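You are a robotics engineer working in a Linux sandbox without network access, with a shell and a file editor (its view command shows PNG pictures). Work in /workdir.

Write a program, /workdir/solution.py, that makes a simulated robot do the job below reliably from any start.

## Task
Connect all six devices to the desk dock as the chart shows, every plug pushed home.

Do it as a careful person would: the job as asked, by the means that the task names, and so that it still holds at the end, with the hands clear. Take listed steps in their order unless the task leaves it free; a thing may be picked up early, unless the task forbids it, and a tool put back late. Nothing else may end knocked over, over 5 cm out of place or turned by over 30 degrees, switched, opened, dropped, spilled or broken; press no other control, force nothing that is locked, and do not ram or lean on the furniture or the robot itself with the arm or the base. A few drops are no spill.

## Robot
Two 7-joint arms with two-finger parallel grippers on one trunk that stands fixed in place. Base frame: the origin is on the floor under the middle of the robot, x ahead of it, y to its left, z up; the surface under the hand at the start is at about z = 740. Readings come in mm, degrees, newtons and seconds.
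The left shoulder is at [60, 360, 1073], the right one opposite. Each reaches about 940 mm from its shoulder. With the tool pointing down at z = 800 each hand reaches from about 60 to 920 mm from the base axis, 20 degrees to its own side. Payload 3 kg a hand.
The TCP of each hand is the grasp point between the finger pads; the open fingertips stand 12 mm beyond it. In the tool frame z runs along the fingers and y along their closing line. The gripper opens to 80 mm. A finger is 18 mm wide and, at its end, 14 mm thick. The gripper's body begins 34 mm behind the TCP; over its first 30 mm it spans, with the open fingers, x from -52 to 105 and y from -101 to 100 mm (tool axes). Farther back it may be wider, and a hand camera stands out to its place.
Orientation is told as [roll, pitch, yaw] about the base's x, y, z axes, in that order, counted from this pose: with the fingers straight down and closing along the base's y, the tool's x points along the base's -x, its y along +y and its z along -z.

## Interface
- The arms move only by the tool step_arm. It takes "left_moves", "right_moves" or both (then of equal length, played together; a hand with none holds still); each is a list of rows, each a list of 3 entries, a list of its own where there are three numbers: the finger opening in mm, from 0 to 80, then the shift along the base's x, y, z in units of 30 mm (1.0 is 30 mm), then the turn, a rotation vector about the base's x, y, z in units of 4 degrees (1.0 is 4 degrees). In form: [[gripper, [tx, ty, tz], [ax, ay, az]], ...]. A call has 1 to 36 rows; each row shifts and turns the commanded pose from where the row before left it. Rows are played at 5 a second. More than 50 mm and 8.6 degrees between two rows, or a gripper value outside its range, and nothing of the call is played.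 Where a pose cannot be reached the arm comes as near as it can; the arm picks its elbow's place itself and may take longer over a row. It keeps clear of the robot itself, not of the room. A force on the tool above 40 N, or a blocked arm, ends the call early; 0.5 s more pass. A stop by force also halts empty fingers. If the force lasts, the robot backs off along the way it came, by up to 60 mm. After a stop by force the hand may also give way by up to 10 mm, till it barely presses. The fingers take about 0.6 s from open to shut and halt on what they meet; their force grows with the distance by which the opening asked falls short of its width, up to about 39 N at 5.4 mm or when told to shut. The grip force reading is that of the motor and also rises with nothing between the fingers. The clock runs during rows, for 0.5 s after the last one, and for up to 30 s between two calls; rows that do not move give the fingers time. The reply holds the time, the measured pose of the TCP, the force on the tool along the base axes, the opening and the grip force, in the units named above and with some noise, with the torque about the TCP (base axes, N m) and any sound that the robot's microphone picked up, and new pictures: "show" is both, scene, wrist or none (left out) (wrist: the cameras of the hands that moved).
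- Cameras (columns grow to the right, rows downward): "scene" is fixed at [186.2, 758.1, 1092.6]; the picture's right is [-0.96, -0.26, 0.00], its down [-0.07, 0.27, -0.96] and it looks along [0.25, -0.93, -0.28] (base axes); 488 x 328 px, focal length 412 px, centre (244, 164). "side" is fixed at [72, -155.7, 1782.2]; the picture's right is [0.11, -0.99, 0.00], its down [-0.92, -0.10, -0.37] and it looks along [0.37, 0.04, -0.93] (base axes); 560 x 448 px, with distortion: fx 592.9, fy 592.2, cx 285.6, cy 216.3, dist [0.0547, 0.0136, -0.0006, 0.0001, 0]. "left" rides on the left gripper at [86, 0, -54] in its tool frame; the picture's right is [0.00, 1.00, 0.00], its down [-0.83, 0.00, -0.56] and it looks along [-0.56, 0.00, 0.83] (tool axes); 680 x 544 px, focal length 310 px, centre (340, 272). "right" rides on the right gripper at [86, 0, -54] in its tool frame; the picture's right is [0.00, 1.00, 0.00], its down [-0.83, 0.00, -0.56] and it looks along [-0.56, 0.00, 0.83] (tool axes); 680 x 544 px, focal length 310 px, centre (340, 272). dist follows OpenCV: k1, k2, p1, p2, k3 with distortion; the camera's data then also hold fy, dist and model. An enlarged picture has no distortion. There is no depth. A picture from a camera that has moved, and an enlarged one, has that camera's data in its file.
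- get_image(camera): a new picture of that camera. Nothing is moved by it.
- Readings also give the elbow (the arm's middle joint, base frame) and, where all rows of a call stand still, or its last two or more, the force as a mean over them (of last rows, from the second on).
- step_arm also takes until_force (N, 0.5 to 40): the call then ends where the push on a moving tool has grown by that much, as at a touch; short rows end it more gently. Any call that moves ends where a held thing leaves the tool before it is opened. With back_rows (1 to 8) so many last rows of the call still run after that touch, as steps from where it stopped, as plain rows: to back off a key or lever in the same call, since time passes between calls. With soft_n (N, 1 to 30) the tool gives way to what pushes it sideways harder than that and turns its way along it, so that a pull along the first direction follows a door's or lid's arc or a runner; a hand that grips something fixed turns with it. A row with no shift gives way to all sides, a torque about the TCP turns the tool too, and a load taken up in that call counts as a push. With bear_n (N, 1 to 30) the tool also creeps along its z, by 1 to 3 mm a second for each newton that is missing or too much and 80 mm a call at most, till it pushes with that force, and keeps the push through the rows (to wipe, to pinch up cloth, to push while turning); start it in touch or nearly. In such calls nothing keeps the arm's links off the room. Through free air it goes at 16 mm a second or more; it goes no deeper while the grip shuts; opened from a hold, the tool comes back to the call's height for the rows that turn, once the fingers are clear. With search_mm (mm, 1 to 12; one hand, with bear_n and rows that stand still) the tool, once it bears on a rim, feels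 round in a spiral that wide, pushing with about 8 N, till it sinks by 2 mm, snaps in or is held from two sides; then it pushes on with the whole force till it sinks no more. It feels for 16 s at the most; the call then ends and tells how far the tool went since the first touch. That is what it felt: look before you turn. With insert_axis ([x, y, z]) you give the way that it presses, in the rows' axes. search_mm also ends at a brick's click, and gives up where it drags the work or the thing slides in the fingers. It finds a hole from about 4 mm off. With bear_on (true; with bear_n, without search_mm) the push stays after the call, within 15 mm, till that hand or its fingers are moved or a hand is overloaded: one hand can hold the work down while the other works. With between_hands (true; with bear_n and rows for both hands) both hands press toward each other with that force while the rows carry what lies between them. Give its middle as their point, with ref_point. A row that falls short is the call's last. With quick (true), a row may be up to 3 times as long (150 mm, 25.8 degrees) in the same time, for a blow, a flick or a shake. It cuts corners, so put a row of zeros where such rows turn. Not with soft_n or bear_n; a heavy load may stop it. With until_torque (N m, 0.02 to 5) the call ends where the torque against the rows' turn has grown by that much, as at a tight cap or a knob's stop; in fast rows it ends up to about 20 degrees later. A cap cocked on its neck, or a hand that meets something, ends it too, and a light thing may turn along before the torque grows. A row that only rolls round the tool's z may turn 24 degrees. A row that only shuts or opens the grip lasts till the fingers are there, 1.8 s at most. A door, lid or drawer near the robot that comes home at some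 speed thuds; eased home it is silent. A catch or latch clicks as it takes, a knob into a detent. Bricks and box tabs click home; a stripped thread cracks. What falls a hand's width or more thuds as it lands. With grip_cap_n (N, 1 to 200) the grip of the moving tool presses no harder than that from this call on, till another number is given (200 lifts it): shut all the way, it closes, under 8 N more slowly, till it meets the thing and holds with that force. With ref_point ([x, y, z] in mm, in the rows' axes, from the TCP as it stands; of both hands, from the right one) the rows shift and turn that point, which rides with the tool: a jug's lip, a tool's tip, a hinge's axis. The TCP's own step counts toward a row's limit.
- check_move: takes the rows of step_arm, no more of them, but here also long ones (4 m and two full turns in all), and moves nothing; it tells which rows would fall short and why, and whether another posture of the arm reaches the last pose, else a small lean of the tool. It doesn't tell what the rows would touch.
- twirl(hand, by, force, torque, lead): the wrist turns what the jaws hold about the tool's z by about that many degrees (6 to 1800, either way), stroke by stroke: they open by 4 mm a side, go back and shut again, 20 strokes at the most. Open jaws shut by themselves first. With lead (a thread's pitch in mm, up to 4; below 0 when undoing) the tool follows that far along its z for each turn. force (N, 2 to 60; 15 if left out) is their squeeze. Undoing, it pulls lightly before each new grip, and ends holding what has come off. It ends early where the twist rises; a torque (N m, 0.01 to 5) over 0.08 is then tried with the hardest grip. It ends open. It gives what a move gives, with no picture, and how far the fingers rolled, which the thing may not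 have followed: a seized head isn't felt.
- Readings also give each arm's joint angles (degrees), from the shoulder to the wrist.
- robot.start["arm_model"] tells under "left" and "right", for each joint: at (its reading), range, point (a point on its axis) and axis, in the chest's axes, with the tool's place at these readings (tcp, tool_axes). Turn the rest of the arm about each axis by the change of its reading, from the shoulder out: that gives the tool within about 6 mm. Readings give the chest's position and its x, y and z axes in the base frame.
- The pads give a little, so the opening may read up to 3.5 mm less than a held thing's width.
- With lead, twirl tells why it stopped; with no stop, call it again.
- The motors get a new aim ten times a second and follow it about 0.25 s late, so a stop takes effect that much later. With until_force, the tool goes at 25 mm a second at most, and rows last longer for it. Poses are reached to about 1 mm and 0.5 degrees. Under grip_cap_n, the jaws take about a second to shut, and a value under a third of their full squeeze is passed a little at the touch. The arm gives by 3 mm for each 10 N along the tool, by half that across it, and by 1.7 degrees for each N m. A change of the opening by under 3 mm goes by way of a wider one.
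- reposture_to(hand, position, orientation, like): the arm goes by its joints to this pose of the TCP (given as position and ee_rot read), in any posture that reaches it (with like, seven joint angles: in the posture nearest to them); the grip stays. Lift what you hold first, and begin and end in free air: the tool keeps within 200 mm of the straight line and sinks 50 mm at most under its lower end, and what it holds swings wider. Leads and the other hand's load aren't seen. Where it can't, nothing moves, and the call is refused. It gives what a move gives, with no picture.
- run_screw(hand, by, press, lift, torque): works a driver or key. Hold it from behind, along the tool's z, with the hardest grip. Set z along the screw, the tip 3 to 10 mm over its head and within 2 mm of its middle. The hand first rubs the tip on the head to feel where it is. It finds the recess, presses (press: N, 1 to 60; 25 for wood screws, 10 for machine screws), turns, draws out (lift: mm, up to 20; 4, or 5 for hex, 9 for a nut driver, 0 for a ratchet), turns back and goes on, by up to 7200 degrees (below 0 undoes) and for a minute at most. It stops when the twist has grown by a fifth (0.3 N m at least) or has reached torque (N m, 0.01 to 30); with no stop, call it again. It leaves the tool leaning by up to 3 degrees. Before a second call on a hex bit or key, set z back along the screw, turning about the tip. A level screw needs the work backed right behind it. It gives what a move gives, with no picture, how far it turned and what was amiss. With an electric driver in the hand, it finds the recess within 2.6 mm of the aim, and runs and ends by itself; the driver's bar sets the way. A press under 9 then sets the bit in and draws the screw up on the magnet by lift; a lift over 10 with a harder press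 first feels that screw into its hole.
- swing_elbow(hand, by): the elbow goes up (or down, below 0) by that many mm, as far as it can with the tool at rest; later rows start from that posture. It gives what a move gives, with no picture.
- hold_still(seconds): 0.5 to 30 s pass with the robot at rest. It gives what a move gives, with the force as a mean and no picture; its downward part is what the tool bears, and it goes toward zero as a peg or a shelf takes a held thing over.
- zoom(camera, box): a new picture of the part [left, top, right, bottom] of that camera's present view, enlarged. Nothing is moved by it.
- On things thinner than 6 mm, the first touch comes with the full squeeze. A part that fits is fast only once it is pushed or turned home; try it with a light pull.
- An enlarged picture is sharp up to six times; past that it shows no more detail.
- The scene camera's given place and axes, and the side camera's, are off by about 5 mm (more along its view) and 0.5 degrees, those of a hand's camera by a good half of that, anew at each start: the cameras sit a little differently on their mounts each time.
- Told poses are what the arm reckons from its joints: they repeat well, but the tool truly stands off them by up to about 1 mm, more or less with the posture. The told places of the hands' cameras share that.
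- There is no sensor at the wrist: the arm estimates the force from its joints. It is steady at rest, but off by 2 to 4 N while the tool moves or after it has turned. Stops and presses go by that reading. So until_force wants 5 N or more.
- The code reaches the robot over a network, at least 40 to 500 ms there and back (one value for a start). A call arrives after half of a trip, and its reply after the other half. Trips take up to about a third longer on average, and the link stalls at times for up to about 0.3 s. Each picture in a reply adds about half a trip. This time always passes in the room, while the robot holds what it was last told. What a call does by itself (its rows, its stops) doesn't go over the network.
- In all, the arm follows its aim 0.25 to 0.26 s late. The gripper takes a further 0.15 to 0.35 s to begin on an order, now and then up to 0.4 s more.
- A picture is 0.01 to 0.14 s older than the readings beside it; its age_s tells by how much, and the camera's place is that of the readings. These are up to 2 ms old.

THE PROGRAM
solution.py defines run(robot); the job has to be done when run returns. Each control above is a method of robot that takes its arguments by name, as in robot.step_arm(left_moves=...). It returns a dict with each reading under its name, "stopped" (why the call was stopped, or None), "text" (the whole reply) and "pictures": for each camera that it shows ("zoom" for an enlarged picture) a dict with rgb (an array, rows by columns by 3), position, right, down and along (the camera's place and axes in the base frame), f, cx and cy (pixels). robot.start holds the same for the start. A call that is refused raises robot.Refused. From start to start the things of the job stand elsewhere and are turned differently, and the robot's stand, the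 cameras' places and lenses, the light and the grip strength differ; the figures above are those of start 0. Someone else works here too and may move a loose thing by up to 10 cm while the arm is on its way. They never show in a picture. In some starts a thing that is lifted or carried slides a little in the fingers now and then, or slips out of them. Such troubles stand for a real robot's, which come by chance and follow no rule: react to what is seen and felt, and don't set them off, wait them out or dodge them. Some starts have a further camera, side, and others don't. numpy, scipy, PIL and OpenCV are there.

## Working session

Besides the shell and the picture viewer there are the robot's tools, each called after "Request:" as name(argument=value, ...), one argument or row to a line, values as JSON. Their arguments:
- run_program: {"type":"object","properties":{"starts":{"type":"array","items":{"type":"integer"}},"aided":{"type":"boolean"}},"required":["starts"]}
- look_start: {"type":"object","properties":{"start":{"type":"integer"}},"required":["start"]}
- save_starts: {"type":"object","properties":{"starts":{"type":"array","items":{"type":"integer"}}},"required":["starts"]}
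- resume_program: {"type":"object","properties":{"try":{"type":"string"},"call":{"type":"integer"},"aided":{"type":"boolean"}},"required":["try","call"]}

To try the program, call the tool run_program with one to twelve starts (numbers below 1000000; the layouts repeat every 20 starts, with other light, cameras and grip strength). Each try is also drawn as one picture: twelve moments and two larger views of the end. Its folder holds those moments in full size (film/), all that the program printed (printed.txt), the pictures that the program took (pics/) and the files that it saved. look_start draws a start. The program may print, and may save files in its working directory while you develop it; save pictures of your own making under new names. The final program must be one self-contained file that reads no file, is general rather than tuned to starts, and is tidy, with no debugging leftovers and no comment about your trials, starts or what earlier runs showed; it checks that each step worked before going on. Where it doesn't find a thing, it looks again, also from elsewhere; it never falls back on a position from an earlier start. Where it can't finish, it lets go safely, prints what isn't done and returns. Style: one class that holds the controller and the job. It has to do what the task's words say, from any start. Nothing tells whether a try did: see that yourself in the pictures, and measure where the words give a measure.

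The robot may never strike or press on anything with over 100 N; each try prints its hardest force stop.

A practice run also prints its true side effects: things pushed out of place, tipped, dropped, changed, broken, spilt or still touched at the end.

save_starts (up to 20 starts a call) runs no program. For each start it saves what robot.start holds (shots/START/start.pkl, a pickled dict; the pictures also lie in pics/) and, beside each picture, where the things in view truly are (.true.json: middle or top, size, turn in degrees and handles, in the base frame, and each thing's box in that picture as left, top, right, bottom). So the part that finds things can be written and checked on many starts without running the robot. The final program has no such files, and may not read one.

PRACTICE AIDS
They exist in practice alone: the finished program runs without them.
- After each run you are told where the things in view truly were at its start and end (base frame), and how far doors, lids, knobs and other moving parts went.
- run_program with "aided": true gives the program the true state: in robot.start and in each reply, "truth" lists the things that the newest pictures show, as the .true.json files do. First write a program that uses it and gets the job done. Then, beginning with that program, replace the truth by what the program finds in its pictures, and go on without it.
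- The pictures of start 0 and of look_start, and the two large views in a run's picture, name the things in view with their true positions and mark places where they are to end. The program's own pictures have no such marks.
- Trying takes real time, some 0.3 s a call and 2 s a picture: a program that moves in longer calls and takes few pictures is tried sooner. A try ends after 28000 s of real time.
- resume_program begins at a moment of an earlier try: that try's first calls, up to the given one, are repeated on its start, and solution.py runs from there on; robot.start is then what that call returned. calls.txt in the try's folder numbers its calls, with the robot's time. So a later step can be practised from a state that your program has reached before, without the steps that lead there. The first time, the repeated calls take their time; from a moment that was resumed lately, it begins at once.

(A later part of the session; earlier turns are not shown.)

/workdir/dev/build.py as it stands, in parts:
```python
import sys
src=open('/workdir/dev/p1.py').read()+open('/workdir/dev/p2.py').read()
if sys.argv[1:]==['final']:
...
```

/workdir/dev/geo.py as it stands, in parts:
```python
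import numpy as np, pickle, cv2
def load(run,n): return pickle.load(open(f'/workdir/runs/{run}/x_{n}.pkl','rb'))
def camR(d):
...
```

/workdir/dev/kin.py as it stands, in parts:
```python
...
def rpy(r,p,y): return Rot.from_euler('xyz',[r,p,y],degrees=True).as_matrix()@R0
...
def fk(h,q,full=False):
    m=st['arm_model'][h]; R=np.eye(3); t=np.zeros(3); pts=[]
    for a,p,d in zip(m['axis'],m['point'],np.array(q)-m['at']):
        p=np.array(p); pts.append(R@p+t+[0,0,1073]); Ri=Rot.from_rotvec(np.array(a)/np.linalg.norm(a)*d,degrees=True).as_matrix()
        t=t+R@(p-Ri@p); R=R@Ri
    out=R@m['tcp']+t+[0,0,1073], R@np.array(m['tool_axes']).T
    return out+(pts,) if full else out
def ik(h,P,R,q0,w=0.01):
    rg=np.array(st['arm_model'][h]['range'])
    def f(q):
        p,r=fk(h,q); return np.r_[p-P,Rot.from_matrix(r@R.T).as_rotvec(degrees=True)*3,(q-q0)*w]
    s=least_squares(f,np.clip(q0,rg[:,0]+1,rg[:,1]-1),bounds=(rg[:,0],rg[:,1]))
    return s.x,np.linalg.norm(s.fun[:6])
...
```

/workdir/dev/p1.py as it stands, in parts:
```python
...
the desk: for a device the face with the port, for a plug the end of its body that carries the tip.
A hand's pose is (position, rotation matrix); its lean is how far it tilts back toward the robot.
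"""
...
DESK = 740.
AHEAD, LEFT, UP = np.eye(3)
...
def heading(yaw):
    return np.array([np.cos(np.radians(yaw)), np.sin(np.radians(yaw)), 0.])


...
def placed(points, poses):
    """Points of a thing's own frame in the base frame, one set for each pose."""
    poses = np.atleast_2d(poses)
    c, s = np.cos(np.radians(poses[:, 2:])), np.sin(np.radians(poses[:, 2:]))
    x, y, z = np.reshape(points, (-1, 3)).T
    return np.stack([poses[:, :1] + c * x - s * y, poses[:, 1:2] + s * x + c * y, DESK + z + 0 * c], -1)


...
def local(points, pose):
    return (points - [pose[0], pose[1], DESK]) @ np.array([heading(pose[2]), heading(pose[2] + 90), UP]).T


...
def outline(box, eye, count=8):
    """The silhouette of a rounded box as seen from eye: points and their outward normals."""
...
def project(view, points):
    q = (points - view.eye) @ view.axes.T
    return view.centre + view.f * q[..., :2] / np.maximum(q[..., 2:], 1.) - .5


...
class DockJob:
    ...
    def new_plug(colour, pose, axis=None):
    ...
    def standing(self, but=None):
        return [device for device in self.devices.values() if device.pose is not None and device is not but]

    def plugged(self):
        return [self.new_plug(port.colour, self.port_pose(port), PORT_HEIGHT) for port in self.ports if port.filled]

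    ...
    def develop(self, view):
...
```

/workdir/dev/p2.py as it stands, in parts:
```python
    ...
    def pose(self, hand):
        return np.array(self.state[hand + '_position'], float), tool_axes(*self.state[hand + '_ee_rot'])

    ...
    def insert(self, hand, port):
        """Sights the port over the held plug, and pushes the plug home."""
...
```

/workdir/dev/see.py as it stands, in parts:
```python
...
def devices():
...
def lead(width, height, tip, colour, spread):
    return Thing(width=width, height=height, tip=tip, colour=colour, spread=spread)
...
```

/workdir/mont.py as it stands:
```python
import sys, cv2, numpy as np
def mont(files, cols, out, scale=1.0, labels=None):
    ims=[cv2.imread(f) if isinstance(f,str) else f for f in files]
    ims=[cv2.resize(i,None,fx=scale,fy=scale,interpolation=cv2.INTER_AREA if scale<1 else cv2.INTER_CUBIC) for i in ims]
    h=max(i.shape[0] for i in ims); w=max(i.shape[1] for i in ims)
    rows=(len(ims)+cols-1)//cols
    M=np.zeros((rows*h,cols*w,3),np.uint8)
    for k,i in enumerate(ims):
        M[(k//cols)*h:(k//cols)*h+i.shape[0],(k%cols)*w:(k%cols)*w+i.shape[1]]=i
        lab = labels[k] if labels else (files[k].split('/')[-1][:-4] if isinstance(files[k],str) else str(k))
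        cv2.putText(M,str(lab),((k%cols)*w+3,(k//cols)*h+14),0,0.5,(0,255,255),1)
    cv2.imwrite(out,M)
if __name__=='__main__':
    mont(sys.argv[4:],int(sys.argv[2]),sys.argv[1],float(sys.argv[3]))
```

```bash
cd /workdir/runs/014_start21; grep -v "^    #\|cand\|^travel\|^VIEW" log.txt | cut -c1-190 | head -120
```

```text
device speaker [ 533.4 -242.2   -1. ] 0.72 0.75
device projector [ 529.6 -452.4    3.9] 0.67 0.7
device drive [530.8 233.2   1.9] 0.66 0.64
device power bank [492.9 120.9  -7.2] 0.7 0.71
device router [549.2 318.6  -5.3] 0.75 0.65
device microphone [ 559.8 -354.5    9.5] 0.31 0.61
push rooms dock [30.  21.5  5.8]
locate dock [556.4 -59.4   0.5] -> [554.6 -59.8  -0.1] 0.67
push rooms dock [30.  21.6  5.6]
pushed dock short 7.0 [1.0, 0.1, -0.1]
push rooms dock [30.  21.6  5.6]
locate dock [557.4 -59.8   0. ] -> [555.8 -59.8  -0.1] 0.67
push rooms power bank [-12.6  -7.9  -1.8]
locate power bank [492.9 120.9  -7.2] -> [491.7 121.9 -12.5] 0.57
push rooms power bank [-13.6  -8.3  -1.8]
TROUBLE no room to push the power bank
push rooms drive [-13.5  -4.2  -1.7]
TROUBLE the left hand falls short
push rooms router [-22.9  -9.   -2.6]
TROUBLE the left hand falls short
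sighted black [424.6  35.4  -7. ] -> [432.2  34.   -7.5] 0.63
pick black namespace(lean=14, ahead=-28, above=np.float64(9.920845775708967), opening=26, crossed=np.False_)
gripped -0.2 ahead -27.5 high -0.0 [-0.1, 1.0, -1.6]
port black dock 0.3 -1.3 0.99
INSERT black dock snap True short [-2.3 -0.6  0.6] [-9.4, 3.9, -0.9] None
sighted blue [525.5  39.6   6. ] -> [524.7  39.8   6. ] 0.72
sighted blue [524.7  39.8   6. ] -> [524.6  39.8   6. ] 0.73
TROUBLE the blue plug is out of reach of the fingers
sighted yellow [454.3 -33.    4.5] -> [453.7 -32.6   5. ] 0.73
pick yellow namespace(lean=14, ahead=-20, above=np.float64(8.420845775708967), opening=25.0, crossed=np.False_)
gripped -0.6 ahead -19.7 high -0.2 [-0.1, 0.7, 0.8]
port yellow dock -0.2 -1.2 0.98
INSERT yellow dock snap False short [ 4.1 -0.2  0.6] [2.2, -0.3, -1.8] stopped in row 13 (left hand): the force on the tool changed by as much as was asked; the commanded pose now lies on th
TROUBLE the yellow plug did not go home in the dock
lay down yellow (np.float64(-120.0), array([491.4, -40.2,   0. ]))
push rooms drive [-13.5  -4.2  -1.7]
locate drive [530.8 233.2   1.9] -> [530.  232.6   1.3] 0.65
push rooms drive [-13.5  -4.2  -1.7]
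TROUBLE no room to push the drive
push rooms router [-22.7  -9.3  -3. ]
locate router [549.2 318.6  -5.3] -> [549.4 318.   -4.6] 0.72
push rooms router [-22.7  -9.3  -3. ]
TROUBLE no room to push the router
push rooms projector [ 6.9 16.  13.3]
locate projector [ 529.6 -452.4    3.9] -> [ 529.2 -452.8    3.3] 0.69
push rooms projector [ 6.9 16.  13.3]
pushed projector short 2.2 [-2.1, -0.3, -1.1]
pushed projector short 2.3 [-14.9, -0.3, -0.4]
pushed projector short 1.9 [-27.5, -1.3, 0.5]
push rooms projector [ 6.9 16.  13.3]
locate projector [ 547.5 -448.1    0. ] -> [ 547.5 -450.9    0. ] 0.65
push rooms speaker [-12.7  -3.8   6.5]
locate speaker [ 533.4 -242.2   -1. ] -> [ 534.  -242.2   -1. ] 0.74
push rooms speaker [-12.7  -3.8   6.5]
pushed speaker short 1.6 [-2.4, 0.9, 0.2]
push rooms speaker [-12.7  -3.8   6.5]
locate speaker [ 561.8 -242.2    0. ] -> [ 563.4 -243.8    0. ] 0.71
push rooms microphone [-10.6   1.    6.1]
locate microphone [ 559.8 -354.5    9.5] -> [ 560.6 -354.9   10.1] 0.64
push rooms microphone [-10.6   1.    5.9]
pushed microphone short 2.5 [-0.8, 0.5, 2.1]
pushed microphone short 2.3 [-1.1, -0.7, 0.1]
pushed microphone short 2.3 [-1.8, -0.4, 0.1]
push rooms microphone [-10.6   1.    6.6]
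locate microphone [ 567.1 -351.     0. ] -> [ 569.5 -349.     0.3] 0.65
sighted green [ 488.8 -200.1    7.5] -> [ 489.5 -201.     7.5] 0.76
pick green namespace(lean=14, ahead=-20, above=np.float64(9.920845775708967), opening=26, crossed=np.False_)
gripped -0.4 ahead -20.3 high 0.4 [1.1, -1.5, -0.7]
port green dock 0.2 -2.2 1.0
INSERT green dock snap False short [5.1 0.2 1.3] [0.7, -2.9, -4.7] stopped in row 14 (right hand): the force on the tool changed by as much as was asked; the commanded pose now lies on the r
TROUBLE the green plug did not go home in the dock
lay down green (np.float64(-75.0), array([ 491.4, -107.6,    0. ]))
sighted red [ 530.4 -170.2  -22. ] -> [ 500.9 -161.1  -10.5] 0.64
pick red namespace(lean=14, ahead=-20, above=np.float64(9.920845775708967), opening=26, crossed=np.True_)
TROUBLE the right hand was stopped: stopped in row 4 (right hand): the force on the tool passed its limit at 40 N (the readings are from after the stop); the commanded pose is now the measur
sighted white [423.3 -74.5   9.5] -> [424.5 -74.1   9.5] 0.73
pick white namespace(lean=14, ahead=-20, above=np.float64(9.920845775708967), opening=34, crossed=np.False_)
gripped -0.8 ahead -19.4 high -0.1 [-0.1, -0.1, -0.7]
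port white dock 3.6 1.1 0.27
TROUBLE the white port of the dock is not where it was
lay down white (np.float64(27.632063177453077), array([451.4, -93.3,   0. ]))
sighted white [ 483.5 -442.8    7.5] -> [ 484.7 -442.7    8.5] 0.61
pick white namespace(lean=14, ahead=-20, above=np.float64(9.920845775708967), opening=34, crossed=np.False_)
gripped -0.8 ahead -19.9 high 0.2 [0.5, -0.7, 2.0]
port white projector -0.9 -0.2 1.0
INSERT white projector snap True short [-1.2  0.6  0.8] [-9.1, 2.6, -2.5] None
sighted red [ 464.9 -392.5  -21. ] -> [ 465.7 -391.9  -12.5] 0.72
pick red namespace(lean=32, ahead=-20, above=np.float64(11.045850531975958), opening=26, crossed=np.False_)
gripped -0.2 ahead -19.6 high 0.6 [0.0, -0.2, -0.5]
port red microphone -0.3 0.3 0.95
INSERT red microphone snap True short [-1.4  0.1  1.2] [-0.2, 0.8, -1.0] stopped in row 13 (right hand): the force on the tool changed by as much as was asked; the commanded pose now lies on
sighted green [ 464.  -217.5  -23.5] -> [ 423.6 -154.5  -46. ] 0.76
sighted green [ 423.6 -154.5  -46. ] -> [ 423.9 -159.7  -52. ] 0.78
pick green namespace(lean=36, ahead=-26, above=np.float64(11.098271203131628), opening=26, crossed=np.True_)
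gripped -0.2 ahead -26.6 high 2.1 [-1.4, -0.6, 6.4]
port green speaker -4.8 2.3 0.32
INSERT green speaker snap False short [10.6 -1.4 -0.5] [-4.2, 4.5, -1.2] stopped in row 11 (right hand): the force on the tool changed by as much as was asked; the commanded pose now lies on
TROUBLE the green plug did not go home in the speaker
lay down green (np.float64(-120.0), array([ 491.4, -249.6,    0. ]))
push rooms power bank [-14.2  -8.8  -2.5]
locate power bank [491.7 121.9 -12.5] -> [498.9 114.3 -27.7] 0.41
locate power bank [472.4 165.2  34.8] -> [487.8 153.6  48.3] 0.51
END {'dock': (array([534.2,  41.2,  -6.8]), False), 'speaker': (None, True), 'projector': (None, True), 'drive': (None, False), 'power bank': (None, False), 'router': (None, False), 'microph
```

View /workdir/runs/014_start21/film.png

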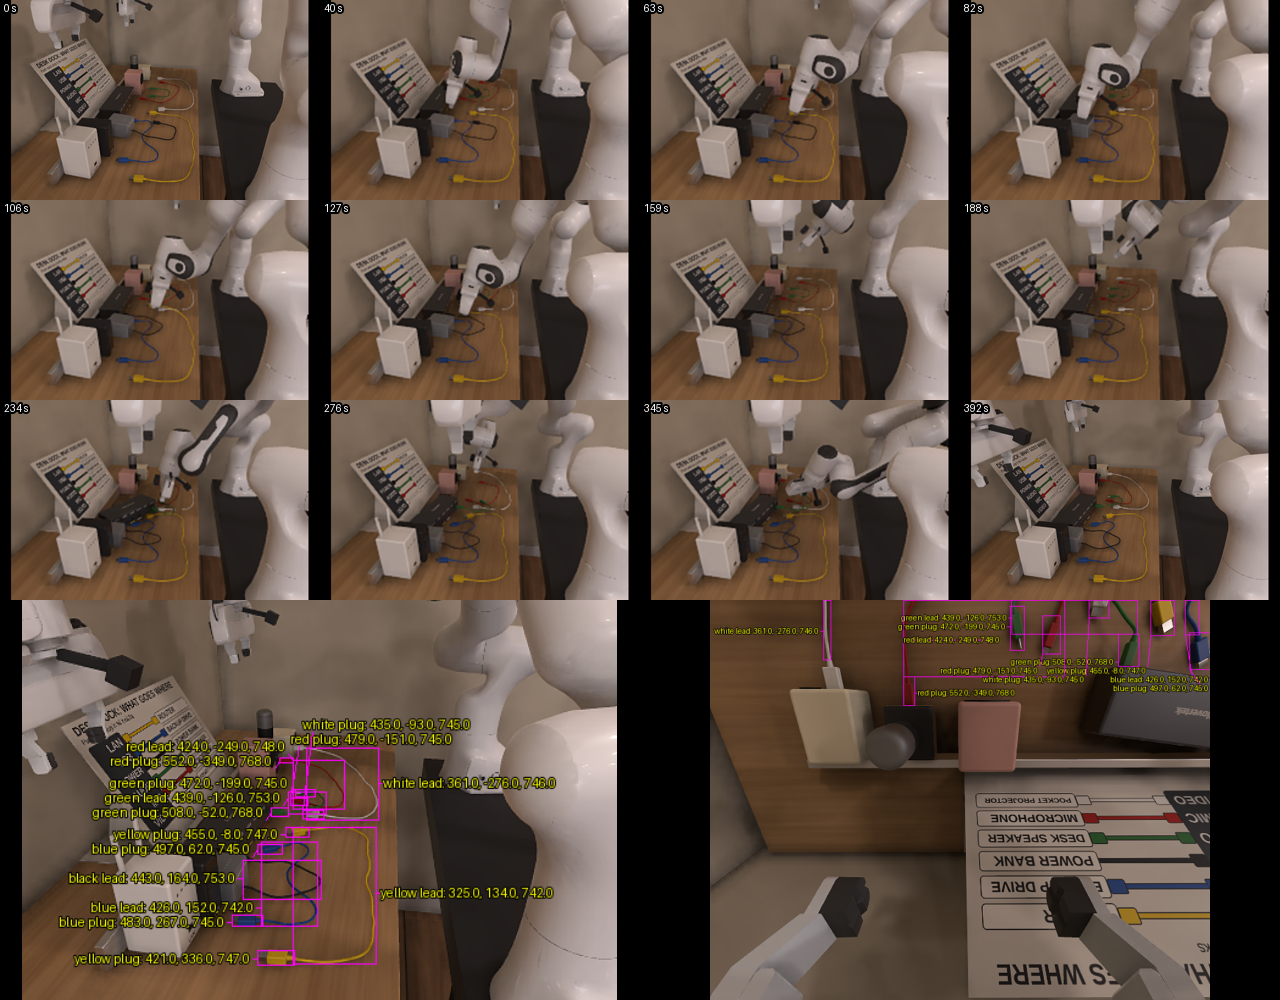

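```bash
cd /workdir/runs/014_start21; grep -n "falls short" -B6 log.txt | cut -c1-330 | head -20; grep -n "INSERT" -B3 -A2 log.txt | grep -v "travel\|lay down\|TROUBLE" | cut -c1-330 | head -36; grep VIEW log.txt | tr '\n' ' ' | cut -c1-900
```

```text
49-TROUBLE no room to push the power bank
50-push rooms drive [-13.5  -4.2  -1.7]
51-travel left [[431.0, 233.0, 987.0]] lean 43 lack -18.0 ends [30. 30.]
52-    #20 t54.1 l n4 p[421.0, 200.1, 970.7] r[0.3, -43.1, -0.1] F[-0.2, -0.2, -1.9] w80.0 el[-18, 260, 1374] q[164, 26, -116, 173, 42, -14, 7]  ['left hand out of reach, approached as far as the arm can: row 3 (row 3: joint 1, 4 at its end (1 is at the shoulder); short by 37.0 mm and 0.0 degrees']
53-    #21 t55.2 l n2 p[423.3, 203.7, 971.5] r[0.3, -43.1, -0.2] F[-1.3, -2.2, -1.4] w80.0 el[-15, 263, 1376] q[164, 25, -118, 173, 42, -15, 6]  ['left hand out of reach, approached as far as the arm can: row 1 (row 1: joint 1, 4 at its end (1 is at the shoulder); short by 34.0 mm and 0.0 degrees']
54-    #22 t56.3 l n2 p[425.3, 207.0, 973.3] r[0.3, -43.1, -0.1] F[-1.5, -1.5, -2.0] w80.0 el[-14, 265, 1377] q[165, 25, -119, 174, 41, -15, 6]  ['left hand out of reach, approached as far as the arm can: row 1 (row 1: joint 1, 4 at its end (1 is at the shoulder); short by 31.0 mm and 0.0 degrees']
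55:TROUBLE the left hand falls short
56-push rooms router [-22.9  -9.   -2.6]
57-travel left [[449.0, 319.0, 1001.0]] lean 43 lack -18.0 ends [30. 30.]
58-    #23 t57.4 l n4 p[429.0, 215.3, 974.1] r[0.9, -43.0, -0.1] F[-0.1, -1.6, -2.1] w80.0 el[-12, 265, 1377] q[164, 25, -120, 174, 41, -14, 5]  ['left hand out of reach, approached as far as the arm can: row 1 (row 1: joint 1, 4 at its end (1 is at the shoulder); short by 30.0 mm and 0.0 degrees']
59-    #24 t58.5 l n4 p[430.4, 218.8, 974.7] r[1.0, -43.4, -0.2] F[-0.7, -1.0, -2.7] w80.0 el[-8, 267, 1378] q[164, 24, -121, 174, 40, -16, 5]  ['left hand out of reach, approached as far as the arm can: row 1 (row 1: joint 1, 4 at its end (1 is at the shoulder); short by 32.0 mm and 0.0 degrees']
60-    #25 t59.6 l n4 p[432.0, 222.5, 974.7] r[1.0, -43.5, -0.2] F[-0.2, -1.5, -1.5] w80.0 el[-4, 269, 1380] q[164, 24, -122, 174, 40, -16, 4]  ['left hand out of reach, approached as far as the arm can: row 1 (row 1: joint 1, 4 at its end (1 is at the shoulder); short by 31.0 mm and 0.0 degrees']
61:TROUBLE the left hand falls short
83-port black dock 0.3 -1.3 0.99
84-    #36 t78.5 l n6 p[515.7, 35.2, 779.3] r[0.1, -14.3, 0.1] F[-1.1, 0.9, -0.2] w11.8 el[172, 135, 1281] q[73, 37, -30, 128, 38, 11, 13]  
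85-    #37 t82.2 l n14 p[532.2, 36.0, 778.3] r[-0.2, -13.8, -0.2] F[-9.4, 3.9, -0.9] w11.6 el[184, 136, 1276] q[70, 38, -29, 126, 37, 13, 12]  ['heard: snap']
86:INSERT black dock snap True short [-2.3 -0.6  0.6] [-9.4, 3.9, -0.9] None
87-    #38 t83.6 l n2 p[532.3, 36.0, 778.4] r[-0.1, -13.5, -0.2] F[-5.7, 2.9, -1.4] w11.6 el[183, 136, 1276] q[70, 38, -29, 126, 37, 13, 12]  
88-    #39 t85.7 l n2 p[532.3, 35.9, 778.4] r[-0.1, -13.5, -0.2] F[0.5, 0.3, -1.1] w16.5 el[183, 136, 1277] q[70, 38, -29, 126, 37, 13, 12]  
--
129-    #56 t113.1 l n2 p[520.0, -41.4, 777.2] r[-0.1, -13.9, 0.0] F[-0.4, 0.4, -0.7] w15.4 el[164, 111, 1257] q[76, 43, -31, 118, 32, 18, 24]  
130-    #57 t114.3 l n2 p[519.0, -40.2, 777.1] r[0.4, -13.8, -0.1] F[-0.4, -0.2, 0.2] w15.4 el[162, 110, 1256] q[77, 43, -32, 118, 32, 18, 24]  
131-    #58 t117.9 l n17 p[533.5, -40.5, 776.6] r[0.1, -13.8, -0.1] F[2.2, -0.3, -1.8] w15.4 el[172, 110, 1252] q[75, 44, -31, 116, 32, 19, 24] stopped in row 13 (left hand): the force on the tool changed by as much as was asked; the commanded pose now lies on the row's line, as far along as the tool got ["stopped in row 13 (lef
132:INSERT yellow dock snap False short [ 4.1 -0.2  0.6] [2.2, -0.3, -1.8] stopped in row 13 (left hand): the force on the tool changed by as much as was asked; the commanded pose now lies on the row's line, as far along as the tool got
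133-    #59 t120.2 l n7 p[498.6, -40.2, 777.0] r[0.0, -13.9, 0.0] F[1.9, -0.6, -0.4] w15.4 el[153, 112, 1264] q[79, 41, -31, 121, 32, 16, 26]  
--
236-    #107 t208.1 r n2 p[518.7, -155.0, 778.9] r[0.0, -13.8, -0.1] F[-3.7, -2.5, -4.6] w11.6 el[129, -94, 1249] q[-91, -48, 127, 133, 84, 25, -30]  
237-    #108 t209.4 r n2 p[518.2, -154.8, 779.5] r[0.1, -13.9, -0.1] F[-2.8, -2.2, -4.7] w11.6 el[128, -94, 1250] q[-90, -47, 127, 134, 84, 25, -30]  
238-    #109 t213.1 r n17 p[532.0, -154.8, 778.0] r[0.0, -14.0, -0.1] F[0.7, -2.9, -4.7] w11.6 el[135, -91, 1242] q[-92, -49, 127, 131, 84, 26, -30] stopped in row 14 (right hand): the force on the tool changed by as much as was asked; the commanded pose now lies on the row's line, as far along as the tool got ["stopped in row 1
239:INSERT green dock snap False short [5.1 0.2 1.3] [0.7, -2.9, -4.7] stopped in row 14 (right hand): the force on the tool changed by as much as was asked; the commanded pose now lies on the row's line, as far along as the tool got
240-    #110 t215.4 r n7 p[498.5, -152.6, 778.1] r[0.3, -14.4, -0.1] F[3.0, 3.4, -8.1] w11.6 el[116, -95, 1255] q[-88, -46, 128, 136, 87, 24, -32]  
--
315-    #149 t280.0 r n6 p[512.9, -452.1, 778.9] r[0.0, -14.0, -0.2] F[-2.4, -1.5, 2.2] w19.2 el[253, -169, 1255] q[-120, -48, 120, 140, 99, 36, -79]  
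316-    #150 t281.2 r n2 p[513.9, -451.8, 778.8] r[0.0, -14.0, -0.2] F[-2.7, -1.6, 2.0] w19.2 el[253, -169, 1255] q[-120, -48, 121, 140, 98, 36, -79]  
317-    #151 t284.9 r n14 p[528.8, -452.4, 778.3] r[0.1, -13.6, 0.2] F[-9.1, 2.6, -2.5] w19.2 el[260, -172, 1250] q[-122, -49, 121, 138, 96, 36, -77]  ['heard: snap']
318:INSERT white projector snap True short [-1.2  0.6  0.8] [-9.1, 2.6, -2.5] None
319-    #152 t286.2 r n2 p[528.7, -452.4, 778.2] r[0.1, -13.7, 0.2] F[-5.2, 3.1, -2.9] w19.2 el[260, -172, 1250] q[-122, -49, 121, 138, 96, 36, -77]  
320-    #153 t288.4 r n2 p[528.8, -452.4, 778.2] r[0.1, -13.7, 0.2] F[1.0, 2.6, 0.2] w25.1 el[260, -172, 1250] q[-122, -49, 121, 138, 96, 36, -77]  
--
343-port red microphone -0.3 0.3 0.95
344-    #166 t311.6 r n6 p[535.2, -349.5, 780.8] r[0.5, -31.9, -0.5] F[0.2, -0.5, -0.5] w11.8 el[143, -52, 1144] q[-92, -71, 114, 144, 134, 46, -75]  
345-    #167 t315.2 r n13 p[548.9, -349.4, 779.4] r[0.0, -31.5, -0.2] F[-0.2, 0.8, -1.0] w11.8 el[153, -54, 1139] q[-93, -72, 114, 141, 132, 46, -74] stopped in row 13 (right hand): the force on the tool changed by as much as was asked; the commanded pose now lies on the row's line, as far along as the tool got ['heard: snap', "
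346:INSERT red microphone snap True short [-1.4  0.1  1.2] [-0.2, 0.8, -1.0] stopped in row 13 (right hand): the force on the tool changed by as much as was asked; the commanded pose now lies on the row's line, as far along as the tool got
347-    #168 t316.5 r n2 p[548.9, -349.4, 779.4] r[-0.1, -31.5, -0.1] F[0.2, 0.6, -0.7] w11.6 el[153, -54, 1139] q[-93, -72, 114, 141, 132, 46, -74]  
348-    #169 t318.2 r n2 p[548.9, -349.4, 779.4] r[0.0, -31.5, -0.1] F[0.3, 0.9, -0.6] w16.5 el[153, -54, 1139] q[-93, -72, 114, 141, 132, 46, -74]  
--
384-    #185 t352.0 r n6 p[516.5, -248.0, 782.5] r[0.2, -36.2, 0.0] F[-2.1, 4.8, -0.7] w11.8 el[27, -35, 1087] q[-71, -81, 116, 144, 138, 42, -55]  
385-    #186 t353.3 r n2 p[516.0, -249.1, 782.2] r[-0.3, -35.9, -0.1] F[-1.6, 5.0, -0.4] w11.8 el[28, -35, 1087] q[-71, -81, 116, 144, 137, 42, -55]  
386-    #187 t356.5 r n18 p[524.6, -247.2, 782.7] r[0.0, -35.4, 0.1] F[-4.2, 4.5, -1.2] w11.8 el[36, -35, 1087] q[-73, -81, 115, 143, 136, 42, -55] stopped in row 11 (right hand): the force on the tool changed by as much as was asked; the commanded pose now lies on the row's line, as far along as the tool got ["stopped in row 11
VIEW 0 #2 cpu 1 VIEW 1 #3 cpu 1 VIEW 2 #5 cpu 1 VIEW 3 #6 cpu 1 VIEW 4 #8 cpu 2 VIEW 5 #9 cpu 2 VIEW 6 #12 cpu 23 VIEW 7 #17 cpu 24 VIEW 8 #19 cpu 24 VIEW 9 #27 cpu 24 VIEW 10 #35 cpu 25 VIEW 11 #42 cpu 26 VIEW 12 #44 cpu 27 VIEW 13 #46 cpu 29 VIEW 14 #54 cpu 30 VIEW 15 #66 cpu 31 VIEW 16 #68 cpu 31 VIEW 17 #71 cpu 31 VIEW 18 #78 cpu 31 VIEW 19 #80 cpu 32 VIEW 20 #85 cpu 32 VIEW 21 #87 cpu 32 VIEW 22 #95 cpu 32 VIEW 23 #97 cpu 33 VIEW 24 #105 cpu 34 VIEW 25 #119 cpu 35 VIEW 26 #122 cpu 37 VIEW 27 #132 cpu 39 VIEW 28 #140 cpu 40 VIEW 29 #148 cpu 41 VIEW 30 #157 cpu 42 VIEW 31 #165 cpu 43 VIEW 32 #172 cpu 44 VIEW 33 #174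 cpu 45 VIEW 34 #176 cpu 48 VIEW 35 #184 cpu 51 VIEW 36 #196 cpu 52 VIEW 37 #198 cpu 53 VIEW 38 #201 cpu 53 VIEW 39 #202 cpu 53 VIEW 40 #204 cpu 53 VIEW 41 #205 cpu 53 VIEW 42 #207 cpu 55 VIEW 43 #208 cpu 55 
```

```bash
cd /workdir/dev; cat > dv.py <<'E'
import pickle,sys,time,functools,os,glob
sys.path.insert(0,'/workdir')
from mont import mont
exec(open('/workdir/dev/p1.py').read()+open('/workdir/dev/p2.py').read())
np.set_printoptions(suppress=True,precision=2,linewidth=200)
DockJob.note=lambda s,*a: print(*a) if getattr(s,'loud',0) else None
def raw(run,n):
    d=pickle.load(open(f'/workdir/runs/{run}/x_{n}.pkl','rb'))
    u,_,vt=np.linalg.svd(np.array([d['right'],d['down'],d['along']],float))
    return Thing(rgb=d['rgb'],eye=np.array(d['position'],float),axes=u@vt,f=d['f'],centre=np.array([d['cx'],d['cy']]),pose=(d['tcp'],d['R']),opening=d['w'],truth=d['truth'],hand=d['cam'],load=None)
def gam(im,g=0.7): return np.ascontiguousarray((255*(np.clip(im,0,255)/255.)**g).astype(np.uint8))
def newjob(): return DockJob(Thing(start={}))
def rdir(run): return sorted(glob.glob(f'/workdir/runs/{run}*' if '_' not in str(run) else '/workdir/runs/'+run.replace('_','_start')))[0]
def load(run,n,after=False):
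    """view n of a run and the job as it was then (after: as at the next view)"""
    R=rdir(run); d=pickle.load(open(f'{R}/v{n:03d}.pkl','rb')); J=newjob(); s=d['job']
    if after and os.path.exists(f'{R}/v{n+1:03d}.pkl'): s=pickle.load(open(f'{R}/v{n+1:03d}.pkl','rb'))['job']
    for k,(p,se) in s['dev'].items(): J.devices[k].pose,J.devices[k].seated=p,se
    for c,p,q in s['plugs']: J.plugs.append(J.new_plug(c,p)); J.plugs[-1].quality=q
    for p,f in zip(J.ports,s['filled']): p.filled=f
    J.rail,J.middle,J.mount,J.grey,J.cables=s['rail'],s['middle'],s['mount'],s['grey'],s['cables']
    v=Thing(**d['view']); v.rgb=cv2.imdecode(v.rgb,1)[:,:,::-1].copy(); v.truth=d['truth']
    return J,J.develop(v)
def draw(v,things,im=None,sc=1):
    if im is None: im=cv2.resize(gam(v.rgb[:,:,::-1]),None,fx=sc,fy=sc,interpolation=cv2.INTER_CUBIC)
    for t in things:
        if t.pose is None: continue
        for b in (t.boxes if hasattr(t,'name') else t.boxes[:2]):
            p,n=outline(b,local(v.eye,t.pose),2)
            for e in p.reshape(-1,2,3):
                if ((placed(e,t.pose)[0]-v.eye)@v.axes[2]).min()<10: continue
                u=(project(v,placed(e,t.pose))[0]+.5)*sc-.5
                if np.abs(u).max()<3000: cv2.line(im,tuple((u[0]*16).astype(int)),tuple((u[1]*16).astype(int)),(255,0,255),1,cv2.LINE_AA,4)
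    return im
E
cat > sv.py <<'E'
# sv.py cols scale run:n[,n..] ... ; overlay of the model as it was after the view (p: plain)
from dv import *
cols,sc=int(sys.argv[1]),float(sys.argv[2]); ims=[];L=[]
for a in sys.argv[3:]:
    run,ns=a.split(':')
    for n in ns.split(','):
        plain=n.endswith('p'); before=n.endswith('b'); n=int(n.rstrip('pb')); J,v=load(run,n,not before)
        th=[] if plain else J.standing()+J.plugs+J.plugged()
        if v.load and not plain and hasattr(v.load,'grip'):
            g=v.load.grip; R=v.pose[1]; yaw=np.degrees(np.arctan2(-R[0,1],R[1,1])); p=v.pose[0]-heading(yaw)*g.ahead
            th=[J.new_plug(v.load.thing.colour,(p[0],p[1],yaw),p[2]-g.above-DESK)]
        ims.append(draw(v,th)[::-1,::-1].copy()); L.append(f'{run}:{n}')
mont(ims,cols,'/workdir/v/a.png',sc,L)
E
grep -B1 "^port" ../runs/014_start21/log.txt | grep VIEW
```

```text
VIEW 10 #35 cpu 25
VIEW 14 #54 cpu 30
VIEW 24 #105 cpu 34
VIEW 27 #132 cpu 39
VIEW 29 #148 cpu 41
VIEW 31 #165 cpu 43
VIEW 35 #184 cpu 51
```

```bash
cd /workdir/dev; python sv.py 3 0.62 014:10,14,24,29,31,35
```

```text
(no output)
```

View /workdir/v/a.png

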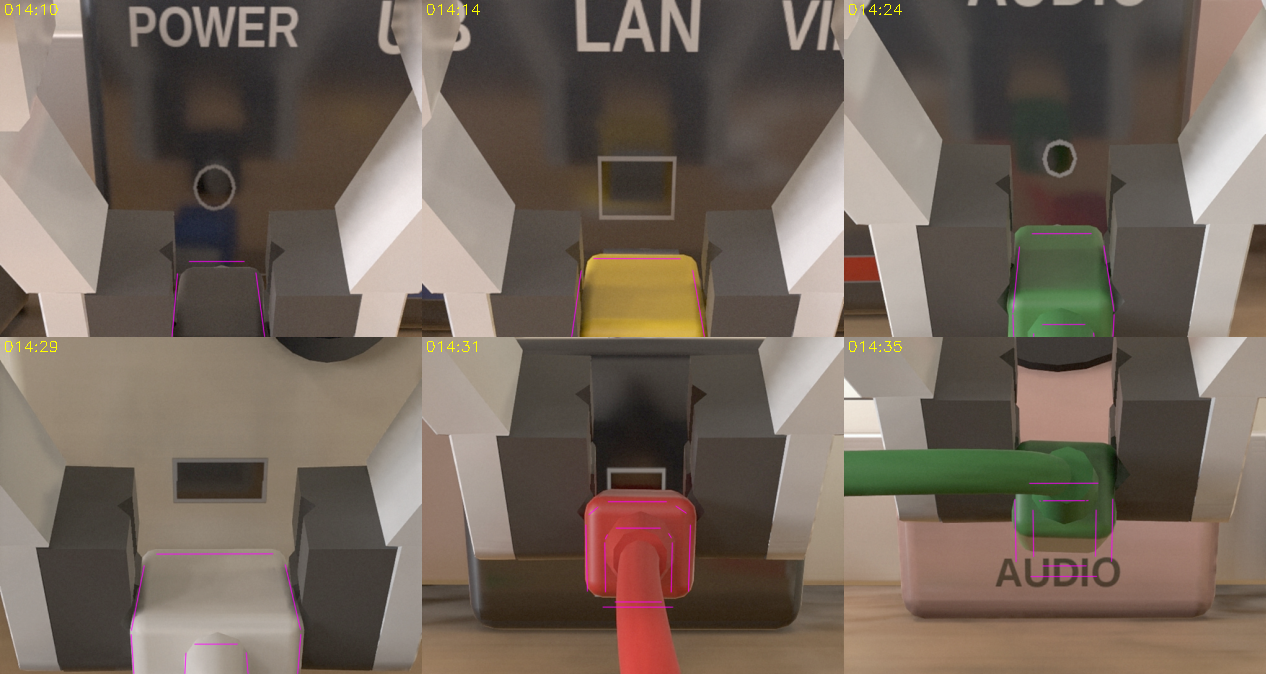

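```bash
cd /workdir/dev; python - <<'E'
from dv import *
for n in (10,11,14,24,25,29,31,32,35,36,38,39):
    J,v=load('014',n)
    o=[]
    for t in v.truth:
        if t['name'].endswith('plug') and t['centre'][2]>752: o.append((t['name'][:3],t['centre'],t['yaw']+90,t['tilt']))
    e=''
    if v.load:
        g=v.load.grip; e=v.pose[0]-g.above*UP+AHEAD*(-g.ahead+(v.load.thing.lead.tip-37)/2)
    print(n,e,*o)
E
```

```text
10 [504.78  35.2  761.4 ] ('bla', [502.0, 35.0, 761.0], -1.0, 91)
11  ('bla', [543.0, 35.0, 768.0], -1.0, 89)
14 [501.63 -40.4  762.3 ] ('yel', [503.0, -41.0, 762.0], 0.0, 90) ('bla', [543.0, 35.0, 768.0], 0.0, 89)
24 [ 501.48 -154.7   761.6 ] ('bla', [528.0, 35.0, 768.0], 2.0, 89) ('gre', [501.0, -154.0, 762.0], 0.0, 90)
25  ('bla', [521.0, 82.0, 768.0], -12.0, 90) ('gre', [481.0, -104.0, 768.0], -11.0, 90)
29 [ 495.31 -450.5   762.4 ] ('bla', [539.0, 143.0, 768.0], -7.0, 91) ('gre', [502.0, -42.0, 768.0], -11.0, 90)
31 [ 514.87 -349.4   761.3 ] ('bla', [539.0, 143.0, 768.0], -7.0, 91) ('gre', [502.0, -42.0, 768.0], -11.0, 90) ('red', [514.0, -350.0, 762.0], 0.0, 91)
32  ('bla', [539.0, 143.0, 768.0], -7.0, 91) ('gre', [502.0, -42.0, 768.0], -11.0, 90) ('red', [552.0, -349.0, 768.0], 0.0, 90)
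35 [ 505.99 -244.6   762.3 ] ('bla', [535.0, 139.0, 768.0], -5.0, 91) ('gre', [505.0, -50.0, 768.0], 0.0, 90) ('gre', [504.0, -244.0, 764.0], 0.0, 83) ('red', [552.0, -349.0, 768.0], 0.0, 90)
36  ('bla', [532.0, 136.0, 768.0], -4.0, 91) ('gre', [508.0, -52.0, 768.0], -6.0, 90) ('red', [552.0, -349.0, 768.0], 0.0, 90)
38  ('bla', [532.0, 136.0, 768.0], -4.0, 91) ('gre', [508.0, -52.0, 768.0], -6.0, 90) ('red', [552.0, -349.0, 768.0], 0.0, 90)
39  ('bla', [532.0, 136.0, 768.0], -4.0, 91) ('gre', [508.0, -52.0, 768.0], -6.0, 90) ('red', [552.0, -349.0, 768.0], 0.0, 90)
```

```bash
cd /workdir/dev; cat > k4.py <<'E'
from kin import *
import re,sys,glob
np.set_printoptions(suppress=True,precision=0,linewidth=200)
p,R,pts=fk('left',[164,26,-116,173,42,-14,7],True); print(p,[ (q-p)@R for q in pts]); print(np.array(pts))
rng=np.random.default_rng(0)
for lean,z in ((32,756),(32,800),(43,785),(14,756),(32,860)):
  for y in (430,360,280,200):
    o=[]
    for x in (330,360,390,420,450):
        R=rpy(0,-lean,0); P=np.array([x,y,z*1.]); best=[]
        for q0 in ([90,45,-120,155,-150,30,100],[-90,45,60,155,150,30,-100],[0,0,0,150,0,-10,0],[90,50,-60,155,150,30,-100]):
            q,e=ik('left',P,R,np.array(q0,float)); best.append('%d'%q[3] if e<1.5 else '-')
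        o.append(f'{x}:{np.linalg.norm(P-230*R[:,2]-[60,360,1073]):.0f} '+','.join(best))
    print(lean,z,y,*o,sep=' | ')
E
python k4.py
```

```text
[421. 194. 974.] [array([ 197.,  161., -322.]), array([ 197.,  161., -322.]), array([  97.,  123., -619.]), array([  47.,   61., -595.]), array([  87.,   11., -207.]), array([  87.,   11., -207.]), array([   0.,    0., -100.])]
[[  60.  360. 1073.]
 [  60.  360. 1073.]
 [ -73.  322. 1357.]
 [ -22.  259. 1373.]
 [ 215.  207. 1064.]
 [ 215.  207. 1064.]
 [ 352.  194. 1046.]]
32 | 756 | 430 | 330:204 164,164,-,171 | 360:227 160,160,-,167 | 390:251 155,155,-,162 | 420:277 150,150,-,158 | 450:303 146,145,-,153
32 | 756 | 360 | 330:192 170,170,-,170 | 360:216 164,163,-,165 | 390:241 159,158,-,161 | 420:268 155,152,-,156 | 450:295 150,147,-,152
32 | 756 | 280 | 330:208 171,163,-,163 | 360:230 166,159,-,159 | 390:254 161,154,-,155 | 420:279 156,150,-,151 | 450:305 151,144,-,147
32 | 756 | 200 | 330:250 -,154,-,154 | 360:269 -,150,-,150 | 390:289 -,146,-,147 | 420:312 -,142,-,143 | 450:335 -,137,-,139
32 | 800 | 430 | 330:181 167,167,168,173 | 360:207 162,162,-,171 | 390:233 157,157,-,166 | 420:260 153,152,-,161 | 450:288 148,146,-,156
32 | 800 | 360 | 330:167 172,170,-,173 | 360:194 167,165,-,169 | 390:222 162,159,-,164 | 420:251 157,154,-,159 | 450:279 152,148,-,155
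32 | 800 | 280 | 330:186 -,166,-,166 | 360:210 169,161,-,162 | 390:236 164,156,-,158 | 420:263 159,151,-,154 | 450:290 153,146,-,150
32 | 800 | 200 | 330:232 -,156,171,156 | 360:252 -,152,-,153 | 390:274 -,148,-,149 | 420:297 -,144,-,146 | 450:322 161,139,162,142
43 | 785 | 430 | 330:179 170,171,-,173 | 360:199 167,167,-,172 | 390:222 163,163,-,168 | 420:246 158,158,-,164 | 450:271 153,153,-,159
43 | 785 | 360 | 330:165 -,-,-,- | 360:187 -,-,-,- | 390:211 -,-,-,- | 420:236 163,163,-,163 | 450:262 156,156,-,157
43 | 785 | 280 | 330:183 -,168,-,168 | 360:203 172,165,-,165 | 390:225 168,162,-,162 | 420:249 163,157,-,157 | 450:274 158,152,-,152
43 | 785 | 200 | 330:230 -,157,-,157 | 360:246 -,155,-,155 | 390:264 -,152,-,152 | 420:285 -,148,-,148 | 450:307 -,144,-,144
14 | 756 | 430 | 330:244 155,153,-,165 | 360:271 150,149,172,161 | 390:298 163,144,168,157 | 420:326 156,140,163,153 | 450:354 149,136,159,149
14 | 756 | 360 | 330:234 159,155,-,164 | 360:262 173,150,173,160 | 390:290 165,145,169,157 | 420:318 158,140,165,153 | 450:347 151,136,160,149
14 | 756 | 280 | 330:247 -,153,-,159 | 360:274 169,148,171,156 | 390:301 162,142,167,153 | 420:328 155,138,163,150 | 450:356 148,133,158,147
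14 | 756 | 200 | 330:283 166,146,169,150 | 360:307 160,141,165,148 | 390:331 154,137,162,147 | 420:356 147,133,158,146 | 450:382 141,129,154,143
32 | 860 | 430 | 330:165 -,173,173,173 | 360:192 164,170,172,173 | 390:220 159,164,161,170 | 420:249 154,157,-,165 | 450:278 149,147,170,159
32 | 860 | 360 | 330:149 -,173,173,171 | 360:179 -,168,-,165 | 390:209 -,163,-,168 | 420:239 159,157,-,163 | 450:269 153,153,172,158
32 | 860 | 280 | 330:169 -,167,-,170 | 360:196 -,162,171,166 | 390:224 -,158,168,161 | 420:252 160,153,-,156 | 450:280 155,149,169,151
32 | 860 | 200 | 330:219 -,157,173,158 | 360:240 173,154,168,155 | 390:263 -,150,163,151 | 420:287 158,146,158,147 | 450:313 153,142,161,143
```

```bash
cd /workdir/runs/014_start21; grep "^    #.* r n" log.txt | sed -n '4,22p' | sed 's/F\[[^]]*\]//' | cut -c1-150; grep "^    #.* l n" log.txt | sed -n '4,12p' | sed 's/F\[[^]]*\]//' | cut -c1-150
```

```text
    #10 t34.1 r n8 p[379.8, -399.7, 1149.4] r[0.0, -0.1, -0.2]  w80.0 el[-99, -354, 1358] q[-4, -44, -3, 146, -2, 78, -5]  
    #70 t140.2 r n7 p[425.8, -452.6, 896.2] r[0.3, -14.0, 0.0]  w80.0 el[73, -384, 1398] q[2, -12, -17, 168, 3, 9, -19]  
    #72 t143.2 r n4 p[501.9, -452.8, 784.8] r[-0.1, -13.9, -0.1]  w32.1 el[259, -352, 1332] q[5, 23, -6, 143, 78, 2, -78]  
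    #73 t147.2 r n15 p[535.6, -452.8, 783.9] r[-0.1, -13.4, 0.0]  w32.1 el[269, -341, 1323] q[10, 26, -12, 139, 66, 5, -65] stopped in row 15 (right h
    #74 t149.1 r n5 p[535.5, -451.0, 783.6] r[0.1, -13.3, -0.1]  w32.1 el[270, -340, 1323] q[10, 26, -12, 139, 66, 6, -65]  
    #75 t150.9 r n5 p[535.9, -449.1, 783.1] r[0.0, -13.4, -0.1]  w31.7 el[270, -339, 1322] q[10, 26, -11, 139, 66, 5, -65]  
    #76 t152.4 r n3 p[521.6, -447.4, 786.5] r[0.0, -14.8, 0.1]  w32.1 el[263, -350, 1328] q[5, 24, -5, 141, 74, 2, -74]  
    #77 t154.6 r n4 p[442.8, -448.1, 895.8] r[-0.2, -14.1, 0.1]  w79.8 el[86, -394, 1397] q[12, -10, -28, 166, -5, 9, -12]  
    #79 t159.2 r n6 p[433.7, -242.0, 985.8] r[0.4, -42.8, -0.5]  w79.8 el[-25, -237, 1363] q[-25, -30, 67, 160, 116, -3, -70]  
    #81 t162.1 r n6 p[504.9, -242.4, 784.2] r[0.0, -43.1, 0.3]  w30.0 el[59, -46, 1162] q[-77, -66, 119, 143, 155, 29, -81]  
    #82 t166.3 r n17 p[547.2, -242.4, 784.7] r[-0.1, -42.9, 0.1]  w30.0 el[95, -46, 1155] q[-83, -68, 119, 136, 150, 28, -79] stopped in row 17 (right
    #83 t167.8 r n3 p[522.5, -242.9, 784.9] r[-0.2, -42.9, 0.1]  w30.0 el[73, -45, 1158] q[-79, -67, 119, 140, 152, 28, -80]  
    #84 t170.0 r n6 p[461.7, -242.2, 985.3] r[-0.2, -42.9, 0.2]  w80.0 el[-10, -210, 1355] q[-36, -31, 74, 156, 114, 1, -69]  
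    #86 t172.4 r n4 p[459.2, -354.3, 923.0] r[-0.1, -43.0, 0.1]  w80.0 el[31, -132, 1305] q[-62, -44, 83, 163, 132, 28, -92]  
    #88 t175.0 r n5 p[526.5, -355.0, 784.7] r[0.1, -43.4, -0.3]  w25.8 el[163, -75, 1196] q[-96, -60, 118, 145, 155, 40, -100]  
    #89 t178.3 r n12 p[552.3, -355.7, 785.2] r[0.1, -42.7, 0.0]  w25.8 el[179, -79, 1190] q[-99, -62, 118, 141, 152, 39, -98] stopped in row 12 (right
    #90 t180.3 r n5 p[552.5, -354.0, 784.7] r[-0.2, -42.6, 0.1]  w25.8 el[177, -78, 1188] q[-99, -62, 118, 141, 152, 39, -98] stopped in row 5 (right 
    #91 t182.1 r n4 p[552.5, -353.5, 784.8] r[-0.5, -42.7, 0.3]  w25.8 el[176, -77, 1187] q[-98, -62, 118, 141, 152, 39, -98] stopped in row 4 (right 
    #92 t183.9 r n4 p[552.1, -352.9, 784.8] r[-0.2, -42.7, 0.1]  w25.8 el[176, -77, 1187] q[-98, -62, 118, 141, 152, 39, -97] stopped in row 4 (right 
    #11 t37.3 l n11 p[453.4, -59.4, 879.8] r[-0.1, -14.1, 0.3]  w80.0 el[191, 238, 1346] q[39, 19, 8, 128, -29, 27, 72]  
    #13 t39.7 l n4 p[529.1, -59.3, 785.3] r[-0.1, -14.0, -0.1]  w61.9 el[261, 199, 1275] q[38, 37, 4, 114, -32, 21, 70]  
    #14 t43.3 l n23 p[545.8, -59.4, 784.7] r[0.0, -13.6, 0.2]  w61.9 el[268, 201, 1268] q[36, 39, 4, 111, -31, 22, 67] stopped in row 14 (left hand): 
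    #15 t44.8 l n3 p[520.5, -59.5, 784.9] r[-0.1, -13.8, 0.1]  w61.9 el[257, 198, 1278] q[38, 37, 3, 115, -32, 21, 70]  
    #16 t46.5 l n4 p[454.4, -59.4, 880.8] r[0.0, -14.0, 0.1]  w80.0 el[190, 238, 1346] q[40, 19, 7, 127, -28, 27, 71]  
    #18 t51.5 l n6 p[392.1, 121.6, 931.1] r[0.2, -43.1, -0.1]  w80.0 el[-31, 198, 1342] q[145, 29, -79, 164, 67, -13, 3]  
    #20 t54.1 l n4 p[421.0, 200.1, 970.7] r[0.3, -43.1, -0.1]  w80.0 el[-18, 260, 1374] q[164, 26, -116, 173, 42, -14, 7]  ['left hand out of reach, a
    #21 t55.2 l n2 p[423.3, 203.7, 971.5] r[0.3, -43.1, -0.2]  w80.0 el[-15, 263, 1376] q[164, 25, -118, 173, 42, -15, 6]  ['left hand out of reach, a
    #22 t56.3 l n2 p[425.3, 207.0, 973.3] r[0.3, -43.1, -0.1]  w80.0 el[-14, 265, 1377] q[165, 25, -119, 174, 41, -15, 6]  ['left hand out of reach, a
```

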